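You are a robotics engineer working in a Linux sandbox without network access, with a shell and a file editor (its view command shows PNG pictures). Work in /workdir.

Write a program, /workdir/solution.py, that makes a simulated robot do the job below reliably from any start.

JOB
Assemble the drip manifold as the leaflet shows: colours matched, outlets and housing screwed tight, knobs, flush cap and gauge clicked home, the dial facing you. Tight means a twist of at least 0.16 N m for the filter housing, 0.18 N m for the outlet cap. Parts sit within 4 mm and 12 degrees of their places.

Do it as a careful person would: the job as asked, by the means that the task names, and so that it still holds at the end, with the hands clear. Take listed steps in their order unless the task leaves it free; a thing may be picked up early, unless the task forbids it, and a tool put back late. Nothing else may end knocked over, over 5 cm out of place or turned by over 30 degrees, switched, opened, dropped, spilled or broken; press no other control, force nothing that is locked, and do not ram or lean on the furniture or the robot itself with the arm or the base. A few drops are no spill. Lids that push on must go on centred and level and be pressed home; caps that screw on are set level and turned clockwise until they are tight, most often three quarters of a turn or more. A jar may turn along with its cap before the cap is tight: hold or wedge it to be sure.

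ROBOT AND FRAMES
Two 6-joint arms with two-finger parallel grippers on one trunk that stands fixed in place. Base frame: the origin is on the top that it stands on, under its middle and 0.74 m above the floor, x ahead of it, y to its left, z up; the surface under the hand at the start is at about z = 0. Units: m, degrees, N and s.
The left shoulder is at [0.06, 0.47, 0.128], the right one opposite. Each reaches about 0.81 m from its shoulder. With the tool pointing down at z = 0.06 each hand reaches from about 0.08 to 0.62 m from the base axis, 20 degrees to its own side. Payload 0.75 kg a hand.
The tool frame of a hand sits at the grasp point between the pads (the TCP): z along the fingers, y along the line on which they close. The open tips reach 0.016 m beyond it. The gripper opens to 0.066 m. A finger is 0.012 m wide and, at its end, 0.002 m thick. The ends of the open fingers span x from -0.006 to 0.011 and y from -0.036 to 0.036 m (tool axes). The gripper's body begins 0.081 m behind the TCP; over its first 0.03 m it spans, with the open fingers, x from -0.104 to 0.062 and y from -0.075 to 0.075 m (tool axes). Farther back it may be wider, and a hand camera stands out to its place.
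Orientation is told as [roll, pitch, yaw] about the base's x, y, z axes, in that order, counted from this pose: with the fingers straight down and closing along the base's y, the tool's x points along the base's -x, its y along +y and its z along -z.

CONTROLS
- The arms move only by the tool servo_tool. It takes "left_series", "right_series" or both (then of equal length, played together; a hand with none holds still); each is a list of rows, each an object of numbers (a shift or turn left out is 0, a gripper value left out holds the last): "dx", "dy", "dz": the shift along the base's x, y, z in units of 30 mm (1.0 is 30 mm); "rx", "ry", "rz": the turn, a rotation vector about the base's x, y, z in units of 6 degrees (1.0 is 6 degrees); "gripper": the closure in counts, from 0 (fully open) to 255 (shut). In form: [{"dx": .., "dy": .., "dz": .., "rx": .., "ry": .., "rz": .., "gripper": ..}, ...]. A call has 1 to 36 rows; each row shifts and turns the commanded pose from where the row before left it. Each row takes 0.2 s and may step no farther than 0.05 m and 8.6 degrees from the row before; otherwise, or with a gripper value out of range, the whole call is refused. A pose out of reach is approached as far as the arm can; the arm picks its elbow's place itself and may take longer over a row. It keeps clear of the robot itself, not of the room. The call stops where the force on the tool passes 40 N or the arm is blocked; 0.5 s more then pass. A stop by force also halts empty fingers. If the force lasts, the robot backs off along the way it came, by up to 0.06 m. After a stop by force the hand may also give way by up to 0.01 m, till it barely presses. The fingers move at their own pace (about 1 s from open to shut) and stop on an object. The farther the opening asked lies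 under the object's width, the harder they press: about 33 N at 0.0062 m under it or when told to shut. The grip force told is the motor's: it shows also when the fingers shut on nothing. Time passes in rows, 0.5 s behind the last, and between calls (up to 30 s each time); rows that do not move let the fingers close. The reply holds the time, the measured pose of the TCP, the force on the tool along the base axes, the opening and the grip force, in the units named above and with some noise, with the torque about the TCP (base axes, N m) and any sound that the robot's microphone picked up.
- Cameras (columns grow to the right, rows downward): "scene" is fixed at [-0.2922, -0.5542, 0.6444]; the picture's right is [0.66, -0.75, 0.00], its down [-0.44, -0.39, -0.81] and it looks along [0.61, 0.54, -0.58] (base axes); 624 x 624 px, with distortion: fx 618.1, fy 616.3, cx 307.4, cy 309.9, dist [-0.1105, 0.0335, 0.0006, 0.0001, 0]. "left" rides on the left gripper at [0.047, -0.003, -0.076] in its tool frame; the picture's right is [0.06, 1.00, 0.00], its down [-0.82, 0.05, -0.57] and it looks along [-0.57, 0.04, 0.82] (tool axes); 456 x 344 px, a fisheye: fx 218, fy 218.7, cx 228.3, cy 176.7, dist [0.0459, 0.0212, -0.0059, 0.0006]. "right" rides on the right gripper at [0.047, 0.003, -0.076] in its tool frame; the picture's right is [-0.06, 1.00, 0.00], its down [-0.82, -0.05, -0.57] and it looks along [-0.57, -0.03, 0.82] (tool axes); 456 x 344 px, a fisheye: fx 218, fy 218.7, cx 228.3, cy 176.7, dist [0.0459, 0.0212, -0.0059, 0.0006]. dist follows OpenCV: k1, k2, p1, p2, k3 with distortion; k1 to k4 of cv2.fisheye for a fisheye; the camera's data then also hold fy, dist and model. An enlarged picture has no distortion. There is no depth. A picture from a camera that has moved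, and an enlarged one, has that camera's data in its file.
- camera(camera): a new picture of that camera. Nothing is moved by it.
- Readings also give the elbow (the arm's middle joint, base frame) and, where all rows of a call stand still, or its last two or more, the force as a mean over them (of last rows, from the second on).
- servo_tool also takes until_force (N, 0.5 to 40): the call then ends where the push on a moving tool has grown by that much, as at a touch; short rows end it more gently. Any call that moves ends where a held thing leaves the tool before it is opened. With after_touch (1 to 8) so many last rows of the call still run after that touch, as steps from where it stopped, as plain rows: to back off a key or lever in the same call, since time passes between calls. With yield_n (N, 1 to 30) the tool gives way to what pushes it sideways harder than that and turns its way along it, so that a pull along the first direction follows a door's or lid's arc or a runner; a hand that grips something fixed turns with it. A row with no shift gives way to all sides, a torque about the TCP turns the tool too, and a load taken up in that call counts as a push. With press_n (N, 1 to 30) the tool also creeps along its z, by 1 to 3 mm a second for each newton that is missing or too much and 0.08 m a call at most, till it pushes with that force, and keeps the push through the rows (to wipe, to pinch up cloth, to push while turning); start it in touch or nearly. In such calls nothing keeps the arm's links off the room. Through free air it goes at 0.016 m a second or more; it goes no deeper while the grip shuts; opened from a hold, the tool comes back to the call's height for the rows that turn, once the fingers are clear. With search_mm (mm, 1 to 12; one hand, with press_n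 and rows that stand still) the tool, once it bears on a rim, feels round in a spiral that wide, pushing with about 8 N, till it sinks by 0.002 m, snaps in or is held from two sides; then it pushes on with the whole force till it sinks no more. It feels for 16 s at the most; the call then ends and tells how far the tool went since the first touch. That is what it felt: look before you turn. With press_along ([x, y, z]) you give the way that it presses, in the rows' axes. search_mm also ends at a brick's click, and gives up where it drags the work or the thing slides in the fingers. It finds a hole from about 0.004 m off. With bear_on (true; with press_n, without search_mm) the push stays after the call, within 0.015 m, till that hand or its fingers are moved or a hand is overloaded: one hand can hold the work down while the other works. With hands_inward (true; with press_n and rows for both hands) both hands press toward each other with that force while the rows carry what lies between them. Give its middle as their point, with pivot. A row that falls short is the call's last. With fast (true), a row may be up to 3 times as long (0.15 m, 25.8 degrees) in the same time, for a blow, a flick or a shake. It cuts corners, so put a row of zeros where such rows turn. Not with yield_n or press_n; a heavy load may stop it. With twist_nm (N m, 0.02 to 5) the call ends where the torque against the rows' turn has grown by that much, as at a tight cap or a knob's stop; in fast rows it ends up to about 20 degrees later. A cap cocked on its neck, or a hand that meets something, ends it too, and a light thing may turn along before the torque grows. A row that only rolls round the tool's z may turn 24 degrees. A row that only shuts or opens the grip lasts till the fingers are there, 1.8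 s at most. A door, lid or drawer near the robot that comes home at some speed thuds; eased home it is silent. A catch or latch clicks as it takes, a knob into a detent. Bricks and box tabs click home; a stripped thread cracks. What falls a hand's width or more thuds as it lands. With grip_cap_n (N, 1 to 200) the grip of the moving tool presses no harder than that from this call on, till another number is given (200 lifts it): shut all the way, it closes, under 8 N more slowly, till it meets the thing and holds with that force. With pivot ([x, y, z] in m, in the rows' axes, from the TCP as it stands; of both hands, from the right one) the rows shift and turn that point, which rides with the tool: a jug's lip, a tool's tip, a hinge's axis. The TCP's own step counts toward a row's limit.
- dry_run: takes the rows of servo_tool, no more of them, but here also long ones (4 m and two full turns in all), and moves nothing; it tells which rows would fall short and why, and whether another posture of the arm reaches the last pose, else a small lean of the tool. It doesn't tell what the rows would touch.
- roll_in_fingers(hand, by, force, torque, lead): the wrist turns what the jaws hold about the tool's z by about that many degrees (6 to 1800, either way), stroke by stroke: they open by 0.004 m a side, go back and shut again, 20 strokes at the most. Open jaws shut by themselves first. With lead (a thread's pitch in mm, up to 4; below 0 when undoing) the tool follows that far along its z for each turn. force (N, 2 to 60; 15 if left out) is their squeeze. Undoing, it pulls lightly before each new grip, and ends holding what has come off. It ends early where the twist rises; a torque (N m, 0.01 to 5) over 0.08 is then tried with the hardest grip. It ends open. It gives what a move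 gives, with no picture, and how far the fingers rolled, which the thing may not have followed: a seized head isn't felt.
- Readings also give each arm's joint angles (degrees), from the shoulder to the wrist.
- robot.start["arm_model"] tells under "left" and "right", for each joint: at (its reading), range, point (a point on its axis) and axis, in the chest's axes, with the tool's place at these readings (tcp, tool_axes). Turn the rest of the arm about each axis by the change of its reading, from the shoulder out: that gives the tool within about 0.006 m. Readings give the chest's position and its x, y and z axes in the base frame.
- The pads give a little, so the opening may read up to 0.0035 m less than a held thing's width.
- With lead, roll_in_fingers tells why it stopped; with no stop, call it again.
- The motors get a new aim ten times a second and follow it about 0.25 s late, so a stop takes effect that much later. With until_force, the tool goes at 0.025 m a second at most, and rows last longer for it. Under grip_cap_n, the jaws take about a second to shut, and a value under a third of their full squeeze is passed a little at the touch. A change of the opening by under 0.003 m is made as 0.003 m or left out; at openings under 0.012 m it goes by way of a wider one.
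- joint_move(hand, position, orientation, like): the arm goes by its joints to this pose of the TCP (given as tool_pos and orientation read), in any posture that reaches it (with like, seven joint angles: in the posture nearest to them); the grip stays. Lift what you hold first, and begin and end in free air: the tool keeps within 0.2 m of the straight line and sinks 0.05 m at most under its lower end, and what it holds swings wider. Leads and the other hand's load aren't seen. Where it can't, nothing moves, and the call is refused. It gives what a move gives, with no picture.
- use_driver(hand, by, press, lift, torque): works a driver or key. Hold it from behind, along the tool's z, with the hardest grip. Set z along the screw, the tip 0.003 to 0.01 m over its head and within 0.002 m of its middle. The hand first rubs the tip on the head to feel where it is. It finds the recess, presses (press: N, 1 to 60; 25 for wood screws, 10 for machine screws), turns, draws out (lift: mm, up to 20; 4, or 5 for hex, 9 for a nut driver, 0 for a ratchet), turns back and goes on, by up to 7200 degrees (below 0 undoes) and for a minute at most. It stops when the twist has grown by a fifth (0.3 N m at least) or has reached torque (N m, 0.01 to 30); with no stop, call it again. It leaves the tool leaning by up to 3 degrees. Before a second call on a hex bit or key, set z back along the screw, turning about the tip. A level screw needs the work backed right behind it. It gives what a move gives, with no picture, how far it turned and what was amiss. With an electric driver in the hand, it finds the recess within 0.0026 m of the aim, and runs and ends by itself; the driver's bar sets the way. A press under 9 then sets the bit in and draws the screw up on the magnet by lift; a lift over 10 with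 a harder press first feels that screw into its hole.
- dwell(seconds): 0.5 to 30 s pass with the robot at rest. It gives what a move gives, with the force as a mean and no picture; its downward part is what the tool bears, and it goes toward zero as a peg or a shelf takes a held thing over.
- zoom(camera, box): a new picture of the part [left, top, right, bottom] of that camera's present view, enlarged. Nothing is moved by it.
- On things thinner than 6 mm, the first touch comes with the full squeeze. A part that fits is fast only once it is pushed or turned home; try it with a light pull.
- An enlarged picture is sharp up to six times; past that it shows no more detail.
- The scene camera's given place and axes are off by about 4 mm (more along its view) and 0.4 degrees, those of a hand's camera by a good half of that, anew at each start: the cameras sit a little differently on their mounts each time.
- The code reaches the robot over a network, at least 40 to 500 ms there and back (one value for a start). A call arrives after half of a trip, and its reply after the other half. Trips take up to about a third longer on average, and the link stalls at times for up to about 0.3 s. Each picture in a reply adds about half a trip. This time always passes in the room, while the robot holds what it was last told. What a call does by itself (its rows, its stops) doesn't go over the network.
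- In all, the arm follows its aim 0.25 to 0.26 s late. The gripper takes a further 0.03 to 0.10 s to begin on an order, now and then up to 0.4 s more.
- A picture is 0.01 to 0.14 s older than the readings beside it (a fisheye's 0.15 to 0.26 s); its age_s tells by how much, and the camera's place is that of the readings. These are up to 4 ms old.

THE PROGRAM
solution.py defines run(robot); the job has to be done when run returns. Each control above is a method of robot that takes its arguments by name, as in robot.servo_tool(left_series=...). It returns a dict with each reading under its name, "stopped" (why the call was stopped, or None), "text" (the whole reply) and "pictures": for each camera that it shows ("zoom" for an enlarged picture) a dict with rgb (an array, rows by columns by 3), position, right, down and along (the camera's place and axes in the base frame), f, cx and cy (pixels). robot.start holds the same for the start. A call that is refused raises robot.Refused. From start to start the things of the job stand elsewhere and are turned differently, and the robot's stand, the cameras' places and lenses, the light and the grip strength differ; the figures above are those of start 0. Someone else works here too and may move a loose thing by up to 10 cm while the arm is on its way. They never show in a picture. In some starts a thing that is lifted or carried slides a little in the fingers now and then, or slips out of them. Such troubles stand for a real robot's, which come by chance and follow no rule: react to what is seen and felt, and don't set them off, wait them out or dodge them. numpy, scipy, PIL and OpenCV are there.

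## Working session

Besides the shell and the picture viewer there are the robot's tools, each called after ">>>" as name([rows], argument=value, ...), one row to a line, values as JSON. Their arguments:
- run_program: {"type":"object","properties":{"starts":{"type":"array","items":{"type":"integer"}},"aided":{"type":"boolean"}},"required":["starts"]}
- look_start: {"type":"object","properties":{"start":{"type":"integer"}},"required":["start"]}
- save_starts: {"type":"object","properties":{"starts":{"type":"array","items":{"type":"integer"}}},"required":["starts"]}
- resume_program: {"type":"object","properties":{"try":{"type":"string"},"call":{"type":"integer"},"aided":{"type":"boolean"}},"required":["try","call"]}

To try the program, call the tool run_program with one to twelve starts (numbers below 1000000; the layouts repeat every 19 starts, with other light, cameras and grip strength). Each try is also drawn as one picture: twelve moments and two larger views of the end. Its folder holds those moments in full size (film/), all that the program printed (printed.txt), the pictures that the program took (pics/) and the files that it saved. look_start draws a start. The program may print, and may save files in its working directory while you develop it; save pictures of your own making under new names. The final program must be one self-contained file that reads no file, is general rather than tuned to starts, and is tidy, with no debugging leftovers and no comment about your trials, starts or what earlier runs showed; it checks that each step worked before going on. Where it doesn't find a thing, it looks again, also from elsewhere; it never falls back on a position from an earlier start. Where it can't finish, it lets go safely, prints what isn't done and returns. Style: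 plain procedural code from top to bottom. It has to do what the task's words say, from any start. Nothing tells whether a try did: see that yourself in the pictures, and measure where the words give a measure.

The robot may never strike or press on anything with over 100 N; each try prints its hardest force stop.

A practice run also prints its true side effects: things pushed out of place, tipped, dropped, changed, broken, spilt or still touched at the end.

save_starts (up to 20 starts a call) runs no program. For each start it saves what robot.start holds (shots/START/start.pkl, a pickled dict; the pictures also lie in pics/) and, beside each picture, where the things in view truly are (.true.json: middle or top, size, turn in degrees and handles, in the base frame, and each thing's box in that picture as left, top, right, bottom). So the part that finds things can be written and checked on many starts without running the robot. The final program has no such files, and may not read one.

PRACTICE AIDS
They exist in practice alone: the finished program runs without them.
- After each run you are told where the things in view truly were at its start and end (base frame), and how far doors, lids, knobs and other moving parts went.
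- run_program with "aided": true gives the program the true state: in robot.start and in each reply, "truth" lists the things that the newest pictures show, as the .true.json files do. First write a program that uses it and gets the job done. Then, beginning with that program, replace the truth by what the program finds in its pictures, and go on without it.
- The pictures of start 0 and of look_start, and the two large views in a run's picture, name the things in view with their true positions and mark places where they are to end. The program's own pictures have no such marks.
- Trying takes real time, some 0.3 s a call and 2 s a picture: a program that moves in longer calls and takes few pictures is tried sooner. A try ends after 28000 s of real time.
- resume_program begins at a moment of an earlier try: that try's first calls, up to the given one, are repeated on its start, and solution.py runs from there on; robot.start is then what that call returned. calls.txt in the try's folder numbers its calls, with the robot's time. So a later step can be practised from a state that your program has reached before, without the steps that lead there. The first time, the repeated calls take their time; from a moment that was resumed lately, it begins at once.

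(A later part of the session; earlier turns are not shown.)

```bash
cd /workdir; cat src/s9_handle.py
```

```text
# ---------------------------------------------------------------- taking and setting down

HOVER = 0.06


def close_up(job, arm, thing, margin=0.025):
    radius = norm(np.ptp(shape_points(thing.shape), axis=0)) / 2 + margin
    return take_picture(job, arm, middle_of(job, thing), radius)


def check_in_hand(job, arm, pic):
    """Makes sure that the held thing is still in the fingers, and measures how it sits there."""
    thing = arm.held
    if job.reply[arm.hand + '_opening'] < max(arm.width - 0.009, 0.0005):
        raise Trouble('the %s has left the fingers' % thing.kind)
    for wide in (1, 3):
        doubt = spread((2.5 * wide, 1, 2 * wide), (1.5, 3 * wide, 1.5), inv(thing.pose) @ shifted(z=TIP))
        fit = find_shape(pic, thing.shape, pic['tool'] @ thing.pose, backdrop_for(job, thing), doubt)
        if fit.match > 0.4:
            break
    DEV.case(job, arm, pic, 'hand ' + thing.kind); DEV.keep(pic); DEV.show(pic, 'hand ' + thing.kind)  #D
    if fit.match > 0.3:
        thing.pose = thing.pose @ from_twist(fit.twist)
    DEV.log('in hand', to_twist(thing.pose @ arm.grasp) / np.r_[[MM] * 3, [DEG] * 3], 'match', fit.match, fit.count)  #D


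def shut_on(job, arm, thing, frame):
    """Shuts the fingers on a thing that stands at this pose."""
    width = set_grip(job, arm, 0)
    DEV.state(job, arm, 'shut')  #D
    if not max(arm.width - 0.005, 0.0005) < width < arm.width + 0.003:
        raise Trouble('the fingers did not get hold of the %s' % thing.kind)
    pose = inv(tool_pose(job, arm)) @ frame
    thing.pose = shifted(y=-carry(pose, arm.grasp[:3, 3])[1]) @ pose
    thing.arm, thing.base, arm.held = arm, None, thing


def grip(job, plan):
    """Grips a thing as planned, after a close look at it."""
    arm, thing = plan.arm, plan.thing
    thing.pose = thing.pose @ inv(pose_of(job, thing)) @ plan.start
    arm.grasp, arm.width = plan.grasp, plan.width
    DEV.log('TAKE', thing.colour, thing.kind, arm.hand, plan.start[:3, 3], 'cost', plan.cost, 'tilts', tilt_of(plan.start @ plan.grasp) / DEG, plan.tilt / DEG, 'room', plan.room / MM, 't', job.reply['clock'])  #D

    def grasp():
        return above_table(pose_of(job, thing) @ plan.grasp)

    make_way(job, arm)
    travel(job, arm, raised(arm, grasp(), HOVER), plan.opening)
    pic = take_picture(job, arm)
    if thing.base is job.board:
        sight_board_again(job, arm, pic)
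    else:
        scan(job, arm, pic)
    DEV.case(job, arm, pic, 'hover ' + thing.kind); DEV.show(pic, 'hover ' + thing.kind)  #D
    if thing not in job.things or (abs(difference(pose_of(job, thing), plan.start)) > np.repeat((0.02, 0.4), 3)).any():
        raise Trouble('the %s is not where it was' % thing.kind)
    thing.trust -= 0.3
    for attempt in range(4):
        pic = close_up(job, arm, thing)
        DEV.case(job, arm, pic, 'look ' + thing.kind, i=job.things.index(thing))  #D
        if thing.base is job.board:
            sight_board(job, arm, pic)
        else:
            match = refine(job, pic, thing, 2 if attempt else 3)
            if attempt == 0 and (match < 0.25 or room_for(arm, obstacles(job, thing), grasp(), hand_points(plan.opening)) < 0):
                DEV.show(pic, 'look ' + thing.kind); DEV.log('look', match)  #D
                raise Trouble('the %s cannot be taken as planned' % thing.kind)
        miss = difference(grasp(), tool_pose(job, arm))
        DEV.show(pic, 'look ' + thing.kind); DEV.log('look', 0. if thing.base is job.board else match, 'miss', miss[:3] / MM, miss[3:] / DEG)  #D
        if norm(miss[:2]) < 0.002 + 0.0005 * attempt and abs(miss[2]) < 0.0025:
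            break
        approach(job, arm, shifted(z=0 if attempt else 0.001) @ grasp(), 0.02 if attempt else 0.03, attempt > 0)
    shut_on(job, arm, thing, pose_of(job, thing))
    thing.trust = 1.0


def lift(job, arm):
    follow(job, arm, [raised(arm, tool_pose(job, arm), height) for height in (0.015, 0.03, 0.05)], 0.02)
    check_in_hand(job, arm, close_up(job, arm, arm.held))


def loosen(job, arm, base, pose):
    """Opens the fingers round the held thing, which then rests in a base, or on the table, at this pose."""
    thing = arm.held
    relax(job, arm)
    thing.arm, thing.base, thing.pose, arm.held = None, base, pose, None
    set_grip(job, arm, arm.width + 0.011)


def withdraw(job, arm):
    follow(job, arm, [raised(arm, tool_pose(job, arm), height) for height in (0.015, 0.035, HOVER)], 0.025)


def set_down(job, arm, frame):
    """Lowers the held thing on to the table and lets go of it there."""
    thing = arm.held
    travel(job, arm, raised(arm, frame @ inv(thing.pose), 0.04))
    check_in_hand(job, arm, close_up(job, arm, thing))
    approach(job, arm, shifted(z=0.004) @ within_reach(arm, frame @ inv(thing.pose)), 0.025)
    dip(job, arm, pose_of(job, thing)[2, 3] - frame[2, 3] + 0.004)
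    DEV.state(job, arm, 'down', (pose_of(job, thing)[:3, 3] - frame[:3, 3]) / MM)  #D
    loosen(job, arm, None, moved_to(frame, np.r_[pose_of(job, thing)[:2, 3], frame[2, 3]]))
    thing.trust = 0.8
    withdraw(job, arm)


# ---------------------------------------------------------------- putting a part in

UP, DOWN = (0, 0, 1), [0, 0, -1]


def seat_of(job, place):
    return true_board(job.errors) @ place.frame


def offset_from(job, place):
    """Where the part's lower end is, told from where it belongs."""
    return pose_of(job, place.thing)[:3, 3] - seat_of(job, place)[:3, 3]


def over_seat(job, arm, place, height):
    """The tool's pose that holds its load so high over the seat."""
    return within_reach(arm, shifted(z=height) @ seat_of(job, place) @ inv(arm.held.pose))


def line_up(job, arm, place, height, tolerance):
    """Brings the held thing closely over its place, by what one picture shows of both."""
    for attempt in range(6):
        approach(job, arm, over_seat(job, arm, place, height + (0.0045 if attempt else 0.007)), again=attempt > 0)
        if attempt in (0, 3):
            pic = take_picture(job, arm, carry(seat_of(job, place), (0, 0, height + 0.01)), 0.06)
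            sight_board(job, arm, pic)
            DEV.keep(pic)  #D
            check_in_hand(job, arm, pic)
        DEV.log('line up', offset_from(job, place) / MM - (0, 0, height / MM))  #D
        if norm(offset_from(job, place)[:2]) < tolerance * (1 + attempt / 6):
            return


def scribble(job, arm, size):
    """Rubs the held thing quickly to and fro with the wrist, and sweeps it slowly across that."""
    joints, lead = joint_state(job, arm)
    tool = tool_pose(job, arm)
    ends = np.array([(pose_for(arm, joints + step) @ arm.held.pose)[:3, 3] for step in np.eye(7, 6, -1) * 1e-6])
    slopes = (ends[1:] - ends[0]).T / 1e-6 * (1, 1, 0, 1, 1, 0)
    along = unit(np.cross(tool[:3, 2], UP) if tilt_of(tool) > 20 * DEG else (ends[0] - arm.shoulder) * (1, 1, 0))
    slack = 0.0013 + 1.2 * GIVE @ (along @ slopes) ** 2
    rub = np.r_[0, 0, 0, np.linalg.pinv(slopes[:2, 3:5]) @ along[:2], 0] * (size + slack)
    sweep = np.linalg.pinv(slopes) @ np.cross(along, UP) * (size + 0.0013)
    shares = np.interp(range(33), (0, 8, 24, 32), (0, 1, -1, 0))
    commands, drag = [], 0
    for row, (share, step) in enumerate(zip(shares, np.diff(shares, prepend=0))):
        drag = np.clip(drag + 6 * step * sweep[1], PLAY[0, 1] - PLAY[1, 1], 0) * (row < 32)
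        commands.append(joints + lead + rub * np.sin(row * np.pi / 2) + sweep * share + SHOULDER * drag)
    servo(job, arm, rows_through(arm, commands) + STILL)


def sink(job, arm, place, firmly=False):
    """Lowers the held thing till it is in. If it catches on a rim, feels for the way, lightly at first."""
    height = aim = offset_from(job, place)[2]
    sizes = [0.001, 0.002, 0.0035]
    while height > place.inside:
        if height - aim < 0.003:
            step = min(max(height - place.mouth + 0.003, 0.004), 0.008) if height > place.mouth - 0.007 else 0.006
            dip(job, arm, step)
            aim = min(aim, height + 0.003) - step
            DEV.state(job, arm, 'dip', offset_from(job, place) / MM, 'aim', aim / MM)  #D
        elif sizes:
            scribble(job, arm, sizes.pop(0))
            DEV.state(job, arm, 'scribbled', offset_from(job, place) / MM)  #D
        elif firmly:
            servo(job, arm, STILL * 3, press_n=8, press_along=DOWN, search_mm=4)
            DEV.state(job, arm, 'searched', offset_from(job, place) / MM)  #D
            aim, firmly = offset_from(job, place)[2], False
        else:
            return False
        height = offset_from(job, place)[2]
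    if height - aim < 0.003:
        dip(job, arm, 0.005)
    DEV.state(job, arm, 'sunk', offset_from(job, place) / MM)  #D
    return True


def put_in(job, arm, place):
    """Carries the held thing to its place and lowers it in."""
    travel(job, arm, raised(arm, over_seat(job, arm, place, place.entry), 0.03))
    pic = take_picture(job, arm)
    sight_board_again(job, arm, pic)
    DEV.show(pic, 'base'); DEV.checkpoint(job, 'over ' + place.kind)  #D
    for attempt in range(4):
        if place.entry > place.mouth:
            line_up(job, arm, place, place.entry, 0.0025)
        line_up(job, arm, place, place.mouth, 0.001)
        sunk = sink(job, arm, place, attempt > 0)
        allow_for_sliding(job)
        if sunk:
            return
        relax(job, arm)
        follow(job, arm, [over_seat(job, arm, place, place.entry + 0.015)], 0.02)
    raise Trouble('the %s would not go in' % place.kind)


# ---------------------------------------------------------------- making it fast

PITCH = 0.002
TIGHT = 0.3           # N m, which leaves room for the error of the reading


def press(job, arm, forces):
    """Presses straight down, ever harder, till something clicks. Tells whether it did."""
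    job.heard = ''
    for force in forces:
        servo(job, arm, STILL * 12, press_n=force, press_along=DOWN)
        DEV.state(job, arm, 'pressed', force, job.heard)  #D
        if 'snap' in job.heard or 'click' in job.heard:
            return True
    return False


def press_on_top(job, arm, place):
    """Presses a part home with the shut fingertips. Tells whether it clicked."""
    top = shape_points(place.thing.shape)[:, 2].max()
    over = moved_to(tool_pose(job, arm), carry(pose_of(job, place.thing), (0, 0, top + 0.006))) @ shifted(z=-TIP)
    set_grip(job, arm, 0.004)
    for attempt in range(2):
        approach(job, arm, over, again=attempt > 0)
    dip(job, arm, 0.008)
    clicked = press(job, arm, (20, 26, 31))
    relax(job, arm)
    withdraw(job, arm)
    set_grip(job, arm, 0.066)
    return clicked


def go_round(job, arm, place, angle, pitch=0.0, push=0.0, pace=8.3, **options):
    """Turns the hand clockwise about the seat's axis, following a thread. Tells how far it got."""
    tool, seat = tool_pose(job, arm), seat_of(job, place)
    path = [shifted(z=-pitch * by / (2 * np.pi)) @ turned_about(seat, by) @ tool
            for by in np.linspace(0, angle, 2 + int(abs(angle) / (pace * DEG)))[1:]]
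    commands = commands_for(job, arm, [joints_at(job, arm, pose) for pose in path])
    commands[1:] = [command + SHOULDER * push for command in commands[1:]]
    servo(job, arm, rows_through(arm, commands, turn=8.55) + STILL * 2, **options)
    short = -difference(path[-1], tool_pose(job, arm))[5] * np.sign(angle)
    return angle - np.sign(angle) * ((short + 20 * DEG) % (2 * np.pi) - 20 * DEG)


def regrip(job, arm, place, by, height):
    """Lets go of a part on its thread, goes round it and grips it again."""
    thing = arm.held
    loosen(job, arm, job.board, place.frame @ shifted(z=height))
    go_round(job, arm, place, by)
    sight_board(job, arm, take_picture(job, arm))
    spin = heading((inv(seat_of(job, place)) @ tool_pose(job, arm) @ inv(arm.grasp))[:, 0])
    frame = seat_of(job, place) @ shifted(z=height) @ turned(z=spin)
    for attempt in range(3):
        miss = difference(frame @ arm.grasp, tool_pose(job, arm))
        DEV.log('regrip', miss[:3] / MM, miss[3:] / DEG)  #D
        if norm(miss[:2]) < 0.0025 and abs(miss[2]) < 0.004 and norm(miss[3:]) < 2.5 * DEG:
            break
        approach(job, arm, frame @ arm.grasp, 0.012, attempt > 0)
    shut_on(job, arm, thing, frame)


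def screw(job, arm, place):
    """Turns the held part clockwise, stroke by stroke, till it is tight. Tells whether it got tight."""
    hand = hand_points(min(arm.width + 0.011, 0.066))
    back, forth = free_turn(arm, obstacles(job, place.thing), seat_of(job, place), arm.grasp, hand)
    at = 0
    DEV.log('strokes', back / DEG, forth / DEG)  #D
    for _ in range(int(2200 * DEG / max(forth - back, 45 * DEG)) + 1):
        by = go_round(job, arm, place, forth - at, PITCH, 0.3 * DEG, twist_nm=0.25)
        at, place.turned = at + by, place.turned + by
        DEV.state(job, arm, 'stroke', by / DEG, 'total', place.turned / DEG, offset_from(job, place) / MM, (job.reply['stopped'] or '')[:60])  #D
        if job.reply['stopped']:
            at += go_round(job, arm, place, 12 * DEG, pace=2)
            DEV.state(job, arm, 'tightened')  #D
            if job.reply[arm.hand + '_wrist_torque'][2] > TIGHT:
                return True
        regrip(job, arm, place, back - at, max(place.thread - place.turned * PITCH / (2 * np.pi), 0))
        at = back
    return False


def height_seen(job, arm, place):
    """Looks at a part that was put in its place. Tells how high over its seat it is, or None if it is not there."""
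    thing, pic = place.thing, close_up(job, arm, place.thing, 0.035)
    sight_board(job, arm, pic)
    DEV.case(job, arm, pic, 'check ' + thing.kind, i=job.things.index(thing)); DEV.keep(pic)  #D
    doubt = spread((0.4, 0.4, 3), (0.7, 0.7, 0.01 if thing.kind in ROUND else 4))
    fit = max((fit_shape(pic, thing.shape, shifted(z=height) @ seat_of(job, place), backdrop_for(job, thing), doubt,
                         (16, 12, 8, 6, 4, 3)) for height in (0, 0.005, 0.01)), key=lambda fit: fit.match)
    DEV.keep(pic); DEV.show(pic, 'check ' + thing.kind); DEV.log('check', fit.match, fit.count, to_twist(inv(seat_of(job, place)) @ fit.pose) / np.r_[[MM] * 3, [DEG] * 3])  #D
    return fit.pose[2, 3] - seat_of(job, place)[2, 3] if fit.match > 0.25 else None


def finish(job, arm, place):
    """Clicks or screws home the part that the hand holds in its place, lets go of it and checks it."""
    fast = screw(job, arm, place) if place.twist else press(job, arm, (20, 26)) if place.click else True
    allow_for_sliding(job)
    loosen(job, arm, job.board, place.frame)
    height = height_seen(job, arm, place)
    withdraw(job, arm)
    if place.click and not fast:
        fast = press_on_top(job, arm, place)
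    place.done = fast
    if not fast:
        raise Trouble('the %s is not fast' % place.kind)
```

```bash
cd /workdir; cat src/s1_math.py src/s3_shapes.py src/s4_arm.py
```

```text
"""Assembles the drip manifold as its leaflet shows.

Every thing is described by a few rods and boxes. Their edges are matched with the hand cameras' pictures. That tells
where the parts lie, how they sit in the fingers and, from the manifold, where the hands truly are.
Poses are 4x4 matrices in metres, in the base frame. Shapes are given in millimetres.
"""
from collections import namedtuple
from itertools import product

import cv2
import numpy as np
from numpy.linalg import inv, norm
from scipy.optimize import minimize
from scipy.spatial.transform import Rotation

MM = 0.001
DEG = np.pi / 180
HANDS = ('left', 'right')


class Trouble(Exception):
    """A step did not work."""


class Record:
    """Named values."""

    def __init__(self, **values):
        vars(self).update(values)


# ---------------------------------------------------------------- poses

def unit(v):
    v = np.asarray(v, float)
    return v / (norm(v, axis=-1, keepdims=True) + 1e-15)


def shifted(x=0.0, y=0.0, z=0.0):
    pose = np.eye(4)
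    pose[:3, 3] = x, y, z
    return pose


def turned(x=0.0, y=0.0, z=0.0):
    """The turn by a rotation vector."""
    pose = np.eye(4)
    pose[:3, :3] = cv2.Rodrigues(np.array([x, y, z], float))[0]
    return pose


def from_twist(twist):
    return shifted(*twist[:3]) @ turned(*twist[3:])


def to_twist(pose):
    return np.r_[pose[:3, 3], Rotation.from_matrix(pose[:3, :3]).as_rotvec()]


def difference(goal, pose):
    """Shift and turn, along the base's axes, that take pose to goal."""
    return np.r_[goal[:3, 3] - pose[:3, 3], Rotation.from_matrix(goal[:3, :3] @ pose[:3, :3].T).as_rotvec()]


def carry(pose, points):
    return np.asarray(points, float) @ pose[:3, :3].T + pose[:3, 3]


def moved_to(pose, point):
    return shifted(*(point - pose[:3, 3])) @ pose


def turned_about(frame, angle):
    """The turn about a frame's z that looks clockwise from above."""
    return frame @ turned(z=-angle) @ inv(frame)


def wrap(angle):
    return (angle + np.pi) % (2 * np.pi) - np.pi


def heading(vector):
    return np.arctan2(vector[1], vector[0])


def angle_between(a, b):
    return np.arccos(np.clip(unit(a) @ unit(b), -1, 1))


def aligning(a, b):
    """The least turn that lays direction a on direction b."""
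    return turned(*unit(np.cross(a, b)) * angle_between(a, b))


def tilt_of(tool):
    """How far the fingers are from pointing straight down."""
    return np.arccos(np.clip(-tool[2, 2], -1, 1))


def pointing(point, yaw, lean=0.0):
    """A tool pose with the fingers down, then leaned so that they point ahead, along the yaw."""
    return shifted(*point) @ turned(z=yaw) @ turned(y=np.pi - lean)


# ---------------------------------------------------------------- the things

GREY, BLACK, HOLE, WHITE = (100, 103, 108), (30, 32, 34), (11, 11, 13), (163, 166, 166)
BRASS, WOOD, CLEAR, STEEL = (155, 125, 38), (165, 127, 84), (126, 147, 160), (140, 140, 143)
BOARD, TABLE, MIRROR = (138, 134, 112), (116, 140, 119), (100, 120, 103)
COLOURS = {'green': (48, 100, 62), 'orange': (165, 92, 37), 'blue': (37, 73, 128), 'red': (130, 33, 39)}
GROUND = [box(TABLE, -2000, 2000, -2000, 2000, -10, 0)]

# The manifold's frame lies on the table under the first outlet: x away from the robot, y to its left.
LINES = (0, -64, -128, -192)
VALVE_X, LABEL_X, RAIL_X, PORT_Y, FILTER_Y, BOARD_TOP = -45.2, -70, 43, 60, 124, 18.2


def manifold_shape(labels):
    shape = [box(BOARD, -82, 58, -240, 184, 0, BOARD_TOP), box(BLACK, 33.2, 52.5, -220, 28, 18, 42.3, 'ts')]
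    pipe = [rod(GREY, 16.5, -215, 170), rod(GREY, 19, -236, -215), rod(BRASS, 18, 170, 196, 'tbs')]
    shape += placed(pipe, shifted(z=37.5 * MM) @ turned(x=-np.pi / 2))
    for y, label in zip(LINES, labels):
        shape += [box(COLOURS[label], LABEL_X - 8.5, LABEL_X + 8.5, y - 24, y + 24, 18, BOARD_TOP + 0.05, 't'),
                  rod(GREY, 16, 37, 63, y=y), rod((120, 123, 130), 13.35, 63, 78, 't', y=y),
                  rod((45, 46, 50), 8.4, 78, 78.05, 't', y=y), box(GREY, VALVE_X, 0, y - 7, y + 7, 24, 40),
                  rod(GREY, 11, 18, 47, 't', VALVE_X, y), rod(BRASS, 3.3, 47, 56, 'tbs', VALVE_X, y),
                  box(HOLE, RAIL_X - 2.6, RAIL_X + 2.6, y - 7.4, y + 7.4, 42.3, 42.35, 't')]
    shape += [rod(GREY, 11.7, 37, 70.7, y=PORT_Y), rod((45, 95, 170), 10, 70.7, 72.2, 't', y=PORT_Y),
              rod(BLACK, 6.4, 72.2, 72.25, 't', y=PORT_Y), rod(BLACK, 24, 18, 62.4, 'ts', y=FILTER_Y),
              rod(BLACK, 19, 62.4, 74.2, 'ts', y=FILTER_Y), rod(HOLE, 13.45, 74.2, 74.25, 't', y=FILTER_Y)]
    return shape + [box(BLACK, -24, 24, y - 5, y + 5, 18, 40.5) for y in (88, -32, -160)]


RACK_SLOTS = (-69, -23, 23, 69)


def part_shape(kind, colour=None):
    """A part as it stands in the manifold, with the origin at its lower end."""
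    tint = COLOURS.get(colour)
    if kind == 'knob':
        return [rod(WHITE, 12.4, 0, 14, 'tbs'), rod(WHITE, 11.7, 14, 15, 't')]
    if kind == 'insert':
        return [rod(tint, 7.7, 0, 16, 'bs'), rod(tint, 12.5, 16, 25, 'tbs')]
    if kind == 'cap':
        return [rod(BLACK, 18, 0, 23, 'tbs'), rod(BLACK, 3.5, 23, 42, 'ts')]
    if kind == 'screen':
        return [rod(WHITE, 12.6, 0, 7.5, 'tbs'), rod(GREY, 12.3, 7.5, 50.5, 's'), rod(WHITE, 12.6, 50.5, 58, 'tbs'),
                rod(BLACK, 8.5, 58, 58.05, 't')]
    if kind == 'housing':
        return [rod(BLACK, 26.7, 0, 17, 'tbs'), rod(CLEAR, 22.5, 17, 59.5, 'ts'), rod(CLEAR, 4, 59.5, 68, 'ts')]
    if kind == 'flush cap':
        return [rod(BRASS, 11, 0, 15, 'tbs')]
    if kind == 'gauge':
        case = [rod(WHITE, 22, -10.2, -10, 'b'), rod(MIRROR, 22, -10, 10), rod(STEEL, 22, 10, 10.2, 't')]
        stem = [rod(BRASS, 5.8, 0, 15, 'bs'), rod(BRASS, 10, 15, 25, 'bs')]
        return stem + placed(case, shifted(z=45 * MM) @ turned(y=np.pi / 2))
    if kind == 'stand':
        return [box(WOOD, -28, 28, -28, 28, 0, 18, 't'), rod(BLACK, 6.6, 18, 18.05, 't')]
    if kind == 'rack':
        return [box(WOOD, -93, 93, -25, 25, 0, 28, 't')]
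    return [box(tint, -2, 2, -7, 7, 0, 69, 'bs'), box(tint, -2, 2, -22, 22, 69, 102, 'tbs')]


# ---------------------------------------------------------------- the arms

GIVE = np.array([0.45, 0.455, 0.4, 1.3, 0.8, 2.5]) * DEG         # how far each joint trails its command, per N m
PLAY = GIVE * [[-0.25, -2.5, -1.7, -0.11, -0.33, -0.04], [0.3, 1.7, 1.4, 0.11, 0.35, 0.04]]      # by friction alone
LOWEST = np.array([-170, -80, 20, -150, 18, -168]) * DEG         # joint angles as joints_for counts them
HIGHEST = np.array([170, 76, 160, 150, 118, 168]) * DEG
STILL = [{}]


def tool_reading(reply, hand):
    pose = shifted(*reply[hand + '_tool_pos'])
    pose[:3, :3] = Rotation.from_euler('xyz', reply[hand + '_orientation'], degrees=True).as_matrix() * (-1, 1, -1)
    return pose


def camera_reading(pic):
    pose = shifted(*pic['position'])
    pose[:3, :3] = Rotation.from_matrix(np.array([pic['right'], pic['down'], pic['along']]).T).as_matrix()
    return pose


def new_arm(start, hand):
    model, lens = start['arm_model'][hand], dict(start['pictures'][hand])
    shoulder, elbow, wrist = (np.array(model['point'][joint]) for joint in (1, 3, 5))
    lens['size'] = lens.pop('rgb').shape[1::-1]
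    return Record(
        hand=hand, side=np.sign(shoulder[1]), shoulder=shoulder + start['chest position'], lens=lens,
        lengths=(norm(elbow - shoulder), norm(wrist - elbow), norm(model['tcp'] - wrist)),
        mount=inv(tool_reading(start, hand)) @ camera_reading(lens), errors=3 + 21 * HANDS.index(hand),
        held=None, grasp=np.eye(4), width=0.055, gain=np.ones(3))


def pose_for(arm, joints):
    upper, fore, hand = arm.lengths
    elbow = shifted(*arm.shoulder) @ turned(z=joints[0]) @ turned(y=joints[1]) @ shifted(z=upper)
    wrist = elbow @ turned(y=joints[2]) @ shifted(z=fore)
    return wrist @ turned(z=joints[3]) @ turned(y=joints[4]) @ turned(z=joints[5]) @ shifted(z=hand)


def joints_for(arm, pose):
    """Waist, shoulder, elbow, forearm roll, wrist pitch and wrist roll. Out of reach, the elbow is straight."""
    upper, fore, hand = arm.lengths
    wrist = pose[:3, 3] - hand * pose[:3, 2] - arm.shoulder
    elbow = np.arccos(np.clip((wrist @ wrist - upper ** 2 - fore ** 2) / (2 * upper * fore), -1, 1))
    shoulder = np.arctan2(norm(wrist[:2]), wrist[2]) - np.arctan2(fore * np.sin(elbow), upper + fore * np.cos(elbow))
    rest = (inv(turned(z=heading(wrist)) @ turned(y=shoulder + elbow)) @ pose)[:3, :3]
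    return np.array([heading(wrist), shoulder, elbow, heading(rest[:, 2]), np.arccos(np.clip(rest[2, 2], -1, 1)),
                     np.arctan2(rest[2, 1], -rest[2, 0])])


def leeway(arm, pose):
    """How far the joints are from their limits. Below zero, the pose is out of reach."""
    joints = joints_for(arm, pose)
    return min((joints - LOWEST).min(), (HIGHEST - joints).min())


# The readings are off. A Kalman filter holds the manifold's x, y and yaw and, for each arm, the offsets of its joints
# (6), of its base (3), of its camera (6) and a rest that changes as the arm moves (6).
ARM_DOUBT = np.r_[np.array([1, 0.6, 0.8, 2.5, 2, 3]) * DEG, 0.7 * MM, 0.7 * MM, 3 * MM,
                  np.full(3, 2.2 * MM), np.full(3, 0.25 * DEG), np.full(3, 0.6 * MM), np.full(3, 0.15 * DEG)]


def true_tool(arm, reading, errors):
    own = errors[arm.errors:]
    return shifted(*own[6:9]) @ pose_for(arm, joints_for(arm, reading) + own[:6]) @ from_twist(own[15:21])


def true_mount(arm, errors):
    return arm.mount @ from_twist(errors[arm.errors + 9:arm.errors + 15])


def true_board(errors):
    return shifted(*errors[:2]) @ turned(z=errors[2])


def tool_pose(job, arm):
    return true_tool(arm, tool_reading(job.reply, arm.hand), job.errors)


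def reading_for(job, arm, pose):
    own = job.errors[arm.errors:]
    return pose_for(arm, joints_for(arm, shifted(*-own[6:9]) @ pose @ inv(from_twist(own[15:21]))) - own[:6])


def note_reply(job, reply):
    """Keeps the newest readings. The passing part of an arm's error fades with the way that it has gone."""
    for arm in job.arms:
        way = difference(tool_reading(reply, arm.hand), tool_reading(job.reply, arm.hand))
        fade = np.ones(len(job.errors))
        passing = slice(arm.errors + 15, arm.errors + 21)
        fade[passing] = np.exp(-norm(way[:3]) / 0.15 - norm(way[3:]) / 1.0)
        job.errors *= fade
        job.doubt *= np.outer(fade, fade)
        job.doubt[passing, passing] += np.diag((1 - fade[passing] ** 2) * ARM_DOUBT[15:] ** 2)
    job.reply = reply


def row_of(step):
    return dict(zip(('dx', 'dy', 'dz', 'rx', 'ry', 'rz'), map(float, np.r_[step[:3] / 0.03, step[3:] / (6 * DEG)])))


def against_sag(arm, joints):
    """The pose to command so that the arm's own weight leaves the joints at these angles."""
    outward = pose_for(arm, joints)[:2, 2] @ (np.cos(joints[0]), np.sin(joints[0]))
    elbow = 0.47 * np.sin(joints[1] + joints[2]) + 0.3 * outward
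    return pose_for(arm, joints - np.array([0, 0.84 * np.sin(joints[1]) + elbow, elbow, 0, 0, 0]) * DEG)


def rows_through(arm, commands, stride=0.045, turn=8.4):
    """Rows that lead the joints' commands from the first set of angles through the others."""
    rows, poses = [], [against_sag(arm, command) for command in commands]
    for here, there in zip(poses, poses[1:]):
        step = difference(there, here)
        count = int(np.ceil(max(norm(step[:3]) / stride, norm(step[3:]) / (turn * DEG), 1e-6)))
        rows += [row_of(step / count)] * count
    return rows


def servo(job, arm, rows, **options):
    """Plays rows. Returns why the call stopped, if it did."""
    for first in range(0, len(rows), 36):
        note_reply(job, job.robot.servo_tool(**{arm.hand + '_series': rows[first:first + 36]}, **options))
        job.heard += job.reply.get('heard', '')
        if job.reply['stopped'] or job.reply.get('heard'):  #D
            DEV.log('   reply:', job.reply['stopped'], '| heard', job.reply.get('heard'))  #D
        if arm.held and 'left the tool' in (job.reply['stopped'] or ''):
            raise Trouble('the %s left the fingers' % arm.held.kind)
        if job.reply['stopped']:
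            break
    return job.reply['stopped']


def joints_at(job, arm, pose):
    return joints_for(arm, reading_for(job, arm, pose))


def joint_state(job, arm):
    """The joints' angles and, reckoned from the motors' torque, how far their commands lead them."""
    joints = joints_for(arm, tool_reading(job.reply, arm.hand))
    wrists = [pose_for(arm, joints + step) @ shifted(z=-arm.lengths[2]) for step in np.eye(7, 6, -1) * 1e-6]
    slopes = np.array([difference(wrist, wrists[0]) for wrist in wrists[1:]]) / 1e-6
    force = job.reply.get(arm.hand + '_mean force', job.reply[arm.hand + '_ft_force'])
    lead = -GIVE * (slopes @ np.r_[force, job.reply[arm.hand + '_wrist_torque']])
    return joints, 0.4 * lead + 0.6 * np.clip(lead, *PLAY)


def commands_for(job, arm, path):
    """The present command, and those that take the joints along a path in spite of their friction."""
    here, lead = joint_state(job, arm)
    commands = [here + lead]
    for there in path:
        here, lead = there, np.clip(lead + 6 * (there - here), *PLAY)
        commands.append(there + lead)
    return commands


def follow(job, arm, poses, stride=0.045, **options):
    commands = commands_for(job, arm, [joints_at(job, arm, pose) for pose in poses])
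    return servo(job, arm, rows_through(arm, commands, stride) + STILL, **options)


def relax(job, arm):
    """Takes the command back to where the arm is, so that it presses no more."""
    joints, lead = joint_state(job, arm)
    servo(job, arm, rows_through(arm, [joints + lead, joints]))
```

```bash
cd /workdir; cat src/s5_sight.py src/s7_move.py
```

```text
# ---------------------------------------------------------------- looking

# A finger as the hulls of its blade and its knuckle: z, half its width, and its inner and outer face (mm).
FINGER = [[(17, 6.8, -0.7, 3.5), (-40, 19.5, 1, 24), (-62, 19.5, 3, 24)],
          [(-34, 15, 4, 33), (-40, 21, 4, 35), (-52, 22, 4, 35), (-90, 16, 4, 38)]]


def finger_hulls(opening):
    return [np.array([(x * width, side * (opening / 2 / MM + face), z) for z, width, *faces in hull
                      for face in faces for x in (-1, 1)]) * MM for hull in FINGER for side in (-1, 1)]


def place_picture(job, arm, pic):
    """Gives a picture its camera's best known pose and marks what the fingers hide."""
    mount = true_mount(arm, job.errors)
    pic['tool'] = true_tool(arm, pic['reading'], job.errors)
    pic['pose'] = pic['tool'] @ mount
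    hidden = np.zeros(pic['rgb'].shape[:2], np.uint8)
    for hull in finger_hulls(pic['opening']):
        points = carry(inv(mount), np.vstack([(hull[:, None] * share + hull * (1 - share)).reshape(-1, 3)
                                              for share in (0.25, 0.5)]))
        corners = np.clip(project(pic, points[points[:, 2] > 0.004]), -3000, 3000).astype(np.int32)
        cv2.fillConvexPoly(hidden, cv2.convexHull(corners), 1)
    if pic.get('model') == 'fisheye':
        rows, columns = np.indices(hidden.shape)
        hidden[np.hypot(columns - pic['cx'], rows - pic['cy']) > 0.545 * hidden.shape[1]] = 1
    pic['hidden'] = cv2.dilate(hidden, np.ones((5, 5), np.uint8)) > 0


def take_picture(job, arm, middle=None, radius=None):
    """The hand camera's whole view, or an enlarged part that holds a ball."""
    if middle is None:
        pic = dict(job.robot.camera(camera=arm.hand)['pictures'][arm.hand])
    else:
        seen = carry(inv(tool_pose(job, arm) @ true_mount(arm, job.errors)), middle)
        half = np.clip(arm.lens['f'] * np.arctan(radius / norm(seen)), 38, 170)
        centre = np.clip(project(arm.lens, seen), half, np.array(arm.lens['size']) - half)
        pic = dict(job.robot.zoom(camera=arm.hand, box=np.r_[centre - half, centre + half].tolist())['pictures']['zoom'])
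        pic.update(cx=pic['cx'] - 0.5, cy=pic['cy'] - 0.5)
    pic.update(reading=camera_reading(pic) @ inv(arm.mount), opening=job.reply[arm.hand + '_opening'], soft={})
    place_picture(job, arm, pic)
    return pic


def surroundings(job, but=None):
    """The solids of everything known, except the manifold and one thing."""
    solids = list(GROUND)
    for thing in job.things:
        if thing is not but:
            solids += placed(thing.shape, pose_of(job, thing))
    return solids


def backdrop_for(job, thing):
    return surroundings(job, thing) + placed(job.manifold, true_board(job.errors))


def pose_of(job, thing):
    """Things that are held, or that sit in something, ride with what carries them."""
    if thing is job.board:
        return true_board(job.errors)
    if thing.arm:
        return tool_pose(job, thing.arm) @ thing.pose
    return pose_of(job, thing.base) @ thing.pose if thing.base else thing.pose


def sight_board(job, arm, pic):
    """Corrects the filter by the manifold's edges in a picture. Tells whether they were found."""
    def seen(errors):
        return inv(true_tool(arm, pic['reading'], errors) @ true_mount(arm, errors)) @ true_board(errors)

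    back = inv(seen(job.errors))
    slopes = np.array([to_twist(back @ seen(job.errors + step)) for step in np.eye(len(job.errors)) * 1e-6]).T / 1e-6
    doubt = slopes @ job.doubt @ slopes.T
    fit = find_shape(pic, job.manifold, true_board(job.errors), surroundings(job), doubt)
    surprise = np.sqrt(fit.twist @ inv(doubt) @ fit.twist)
    DEV.log('board', arm.hand, 'match', fit.match, fit.count, 'surprise', surprise, 'move', (carry(fit.pose, fit.middle) - carry(true_board(job.errors), fit.middle)) / MM, fit.twist[3:] / DEG)  #D
    if fit.match < 0.5 or fit.count < 45 or surprise > 9:
        return False
    gain = job.doubt @ slopes.T @ inv(doubt)
    for _ in range(3):
        job.errors = job.errors + gain @ to_twist(inv(pic['pose'] @ seen(job.errors)) @ fit.pose)
    job.doubt = job.doubt - gain @ (doubt - fit.doubt) @ gain.T
    passing = slice(arm.errors + 15, arm.errors + 21)
    job.doubt[passing, passing] += np.diag(ARM_DOUBT[15:] ** 2) / 10
    place_picture(job, arm, pic)
    return True



def allow_for_sliding(job, shift=0.0015, turn=0.25 * DEG):
    """The manifold is loose, so it may have moved a little whenever it was touched."""
    job.doubt[:3, :3] += np.diag([shift, shift, turn]) ** 2


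def sight_board_again(job, arm, pic):
    """Finds the manifold in a whole picture, also if it has been pushed."""
    for shift in (0, 0.008, 0.03):
        allow_for_sliding(job, shift, 3 * shift)
        if sight_board(job, arm, pic):
            return
    raise Trouble('the manifold is not where it was')
# ---------------------------------------------------------------- moving about

# The gripper's rail, its camera, the bracket opposite and the wrist, as boxes in the tool's frame (mm).
HAND_BOXES = [(-25, 25, -75, 75, -105, -81), (30, 62, -12, 12, -95, -68), (-104, -25, -22, 22, -150, -86),
              (-35, 35, -35, 35, -230, -105)]
HAND_BODY = np.array([(x, y, z) for x0, x1, y0, y1, z0, z1 in HAND_BOXES for x in np.linspace(x0, x1, 4)
                      for y in np.linspace(y0, y1, 2 + (y1 - y0) // 20) for z in np.linspace(z0, z1, 3)]) * MM
TIP = 0.016
OVERHEAD = 0.165
RUN_UP = np.array([0.5, 1.2, 1.0, 0.6, 0.8, 0.6]) * DEG
SHOULDER = np.eye(6)[1]


def hand_points(opening):
    """Points on the hand's surface, in the tool's frame."""
    points = [HAND_BODY]
    for hull in FINGER:
        levels = np.array(hull)[::-1]
        z = np.linspace(levels[0, 0], levels[-1, 0], 12)
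        width, inner, outer = (np.interp(z, levels[:, 0], column) for column in levels.T[1:])
        points += [np.c_[x * width, side * (opening / 2 / MM + face), z] * MM
                   for x in (-1, 0, 1) for face in (inner, outer) for side in (-1, 1)]
    return np.vstack(points)


def shape_points(shape):
    """Points on a shape's surface."""
    around = np.arange(8) * np.pi / 4
    ring = np.c_[np.cos(around), np.sin(around)]
    return np.vstack([carry(solid.frame, np.c_[ring if solid.round else ring.round(), np.full(8, z)])
                      for solid in shape for z in (-1, 0, 1)])


def clearance(points, solids, enough=0.012):
    """The least distance between points and solids, as far as it is under what is enough."""
    frames = np.array([solid.frame for solid in solids])
    extent = abs(frames[:, :3, :3]).sum(2) + enough
    near = ((frames[:, :3, 3] + extent > points.min(0)) & (frames[:, :3, 3] - extent < points.max(0))).all(1)
    for number in np.flatnonzero(near):
        halves = norm(frames[number, :3, :3], axis=0)
        local = abs((points - frames[number, :3, 3]) @ (frames[number, :3, :3] / halves))
        beyond = local - halves
        if solids[number].round:
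            beyond[:, :2] = (norm(local[:, :2], axis=1) - halves[0])[:, None] * (1, 0) - (0, 1)
        enough = min(enough, (norm(np.maximum(beyond, 0), axis=1) + np.minimum(beyond.max(1), 0)).min())
    return enough


def obstacles(job, but=None):
    """Everything that stands on the table, except one thing."""
    solids = placed(job.manifold, true_board(job.errors)) + job.fixtures
    return solids + [solid for thing in job.things if thing is not but and not thing.arm
                     for solid in placed(thing.shape, pose_of(job, thing))]


def grip_row(opening):
    return {'gripper': float(np.clip((0.066 - opening) / 0.00026, 0, 255))}


def set_grip(job, arm, opening, force=200):
    servo(job, arm, [grip_row(opening)], grip_cap_n=force)
    return job.reply[arm.hand + '_opening']


def within_reach(arm, pose):
    """The pose, drawn towards the middle of the arm's range until the arm can take it."""
    outward = unit((pose[:3, 3] - arm.shoulder) * (1, 1, 0))
    for shift in np.arange(0, 0.2, 0.005):
        for tried in (shifted(*-shift * outward) @ pose, shifted(*shift * outward) @ pose):
            if leeway(arm, tried) >= 0:
                return tried
    return pose


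def raised(arm, pose, height):
    return within_reach(arm, shifted(z=height) @ pose)


def overhead(arm, pose):
    """The pose, raised until hand and load pass over everything."""
    points = hand_points(0.066)
    if arm.held:
        points = np.vstack([points, carry(arm.held.pose, shape_points(arm.held.shape))])
    return raised(arm, pose, max(0, OVERHEAD - carry(pose, points)[:, 2].min()))


def upward(arm, pose):
    """Poses on the way from a pose to the height for travelling."""
    top = overhead(arm, pose)
    return [raised(arm, pose, height) for height in np.arange(0.04, top[2, 3] - pose[2, 3] - 0.01, 0.04)] + [top]


def travel(job, arm, goal, opening=None):
    """Goes up, across and down to a pose. The fingers open or close on the way across."""
    rise, descent = upward(arm, tool_pose(job, arm)), upward(arm, goal)[::-1]
    first, last = joints_for(arm, rise[-1]), joints_for(arm, descent[0])
    shares = np.linspace(0, 1, 2 + int(abs(last - first).max() / (15 * DEG)))[1:-1]
    across = [overhead(arm, pose_for(arm, first + share * (last - first))) for share in shares]
    commands = commands_for(job, arm, [joints_at(job, arm, pose) for pose in rise + across + descent + [goal]])
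    rows = rows_through(arm, commands, 0.049) + STILL
    if opening is not None:
        rows[len(rise)] = dict(rows[len(rise)], **grip_row(opening))
    if servo(job, arm, rows):
        raise Trouble('the %s arm was stopped on its way: %s' % (arm.hand, job.reply['stopped']))


def approach(job, arm, goal, back=0.02, again=False, stride=0.005):
    """Friction swallows small moves and fast ones scatter. So this one takes a run-up from above and arrives slowly."""
    there = joints_at(job, arm, goal)
    run_up = there - joints_at(job, arm, raised(arm, goal, back))
    run_up = np.where(run_up < -0.3 * RUN_UP, -1, 1) * np.maximum(abs(run_up), RUN_UP)
    lead = joint_state(job, arm)[1] if again else np.where(run_up > 0, PLAY[1], PLAY[0])
    rows = rows_through(arm, commands_for(job, arm, [there - run_up]) + [there - run_up + lead])
    rows.insert(-1, {})
    if servo(job, arm, rows + rows_through(arm, [there - run_up + lead, there + lead], stride) + STILL):
        raise Trouble('the %s hand met something: %s' % (arm.hand, job.reply['stopped']))


def dip(job, arm, depth):
    """Lowers the tool a little by the shoulder alone, which keeps it best on its line."""
    joints, lead = joint_state(job, arm)
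    angle = depth / norm((tool_pose(job, arm)[:3, 3] - arm.shoulder)[:2]) + max(0, PLAY[1, 1] - lead[1])
    servo(job, arm, rows_through(arm, [joints + lead, joints + lead + SHOULDER * angle], 0.005) + STILL)


def make_way(job, arm):
    """Takes the other arm to its own side."""
    other = job.arms[arm is job.arms[0]]
    if norm(tool_pose(job, other)[:3, 3] - rest_pose(other)[:3, 3]) > 0.05:
        travel(job, other, rest_pose(other))


def rest_pose(arm):
    return pointing((0.31, 0.5 * arm.side, 0.24), 0)
```

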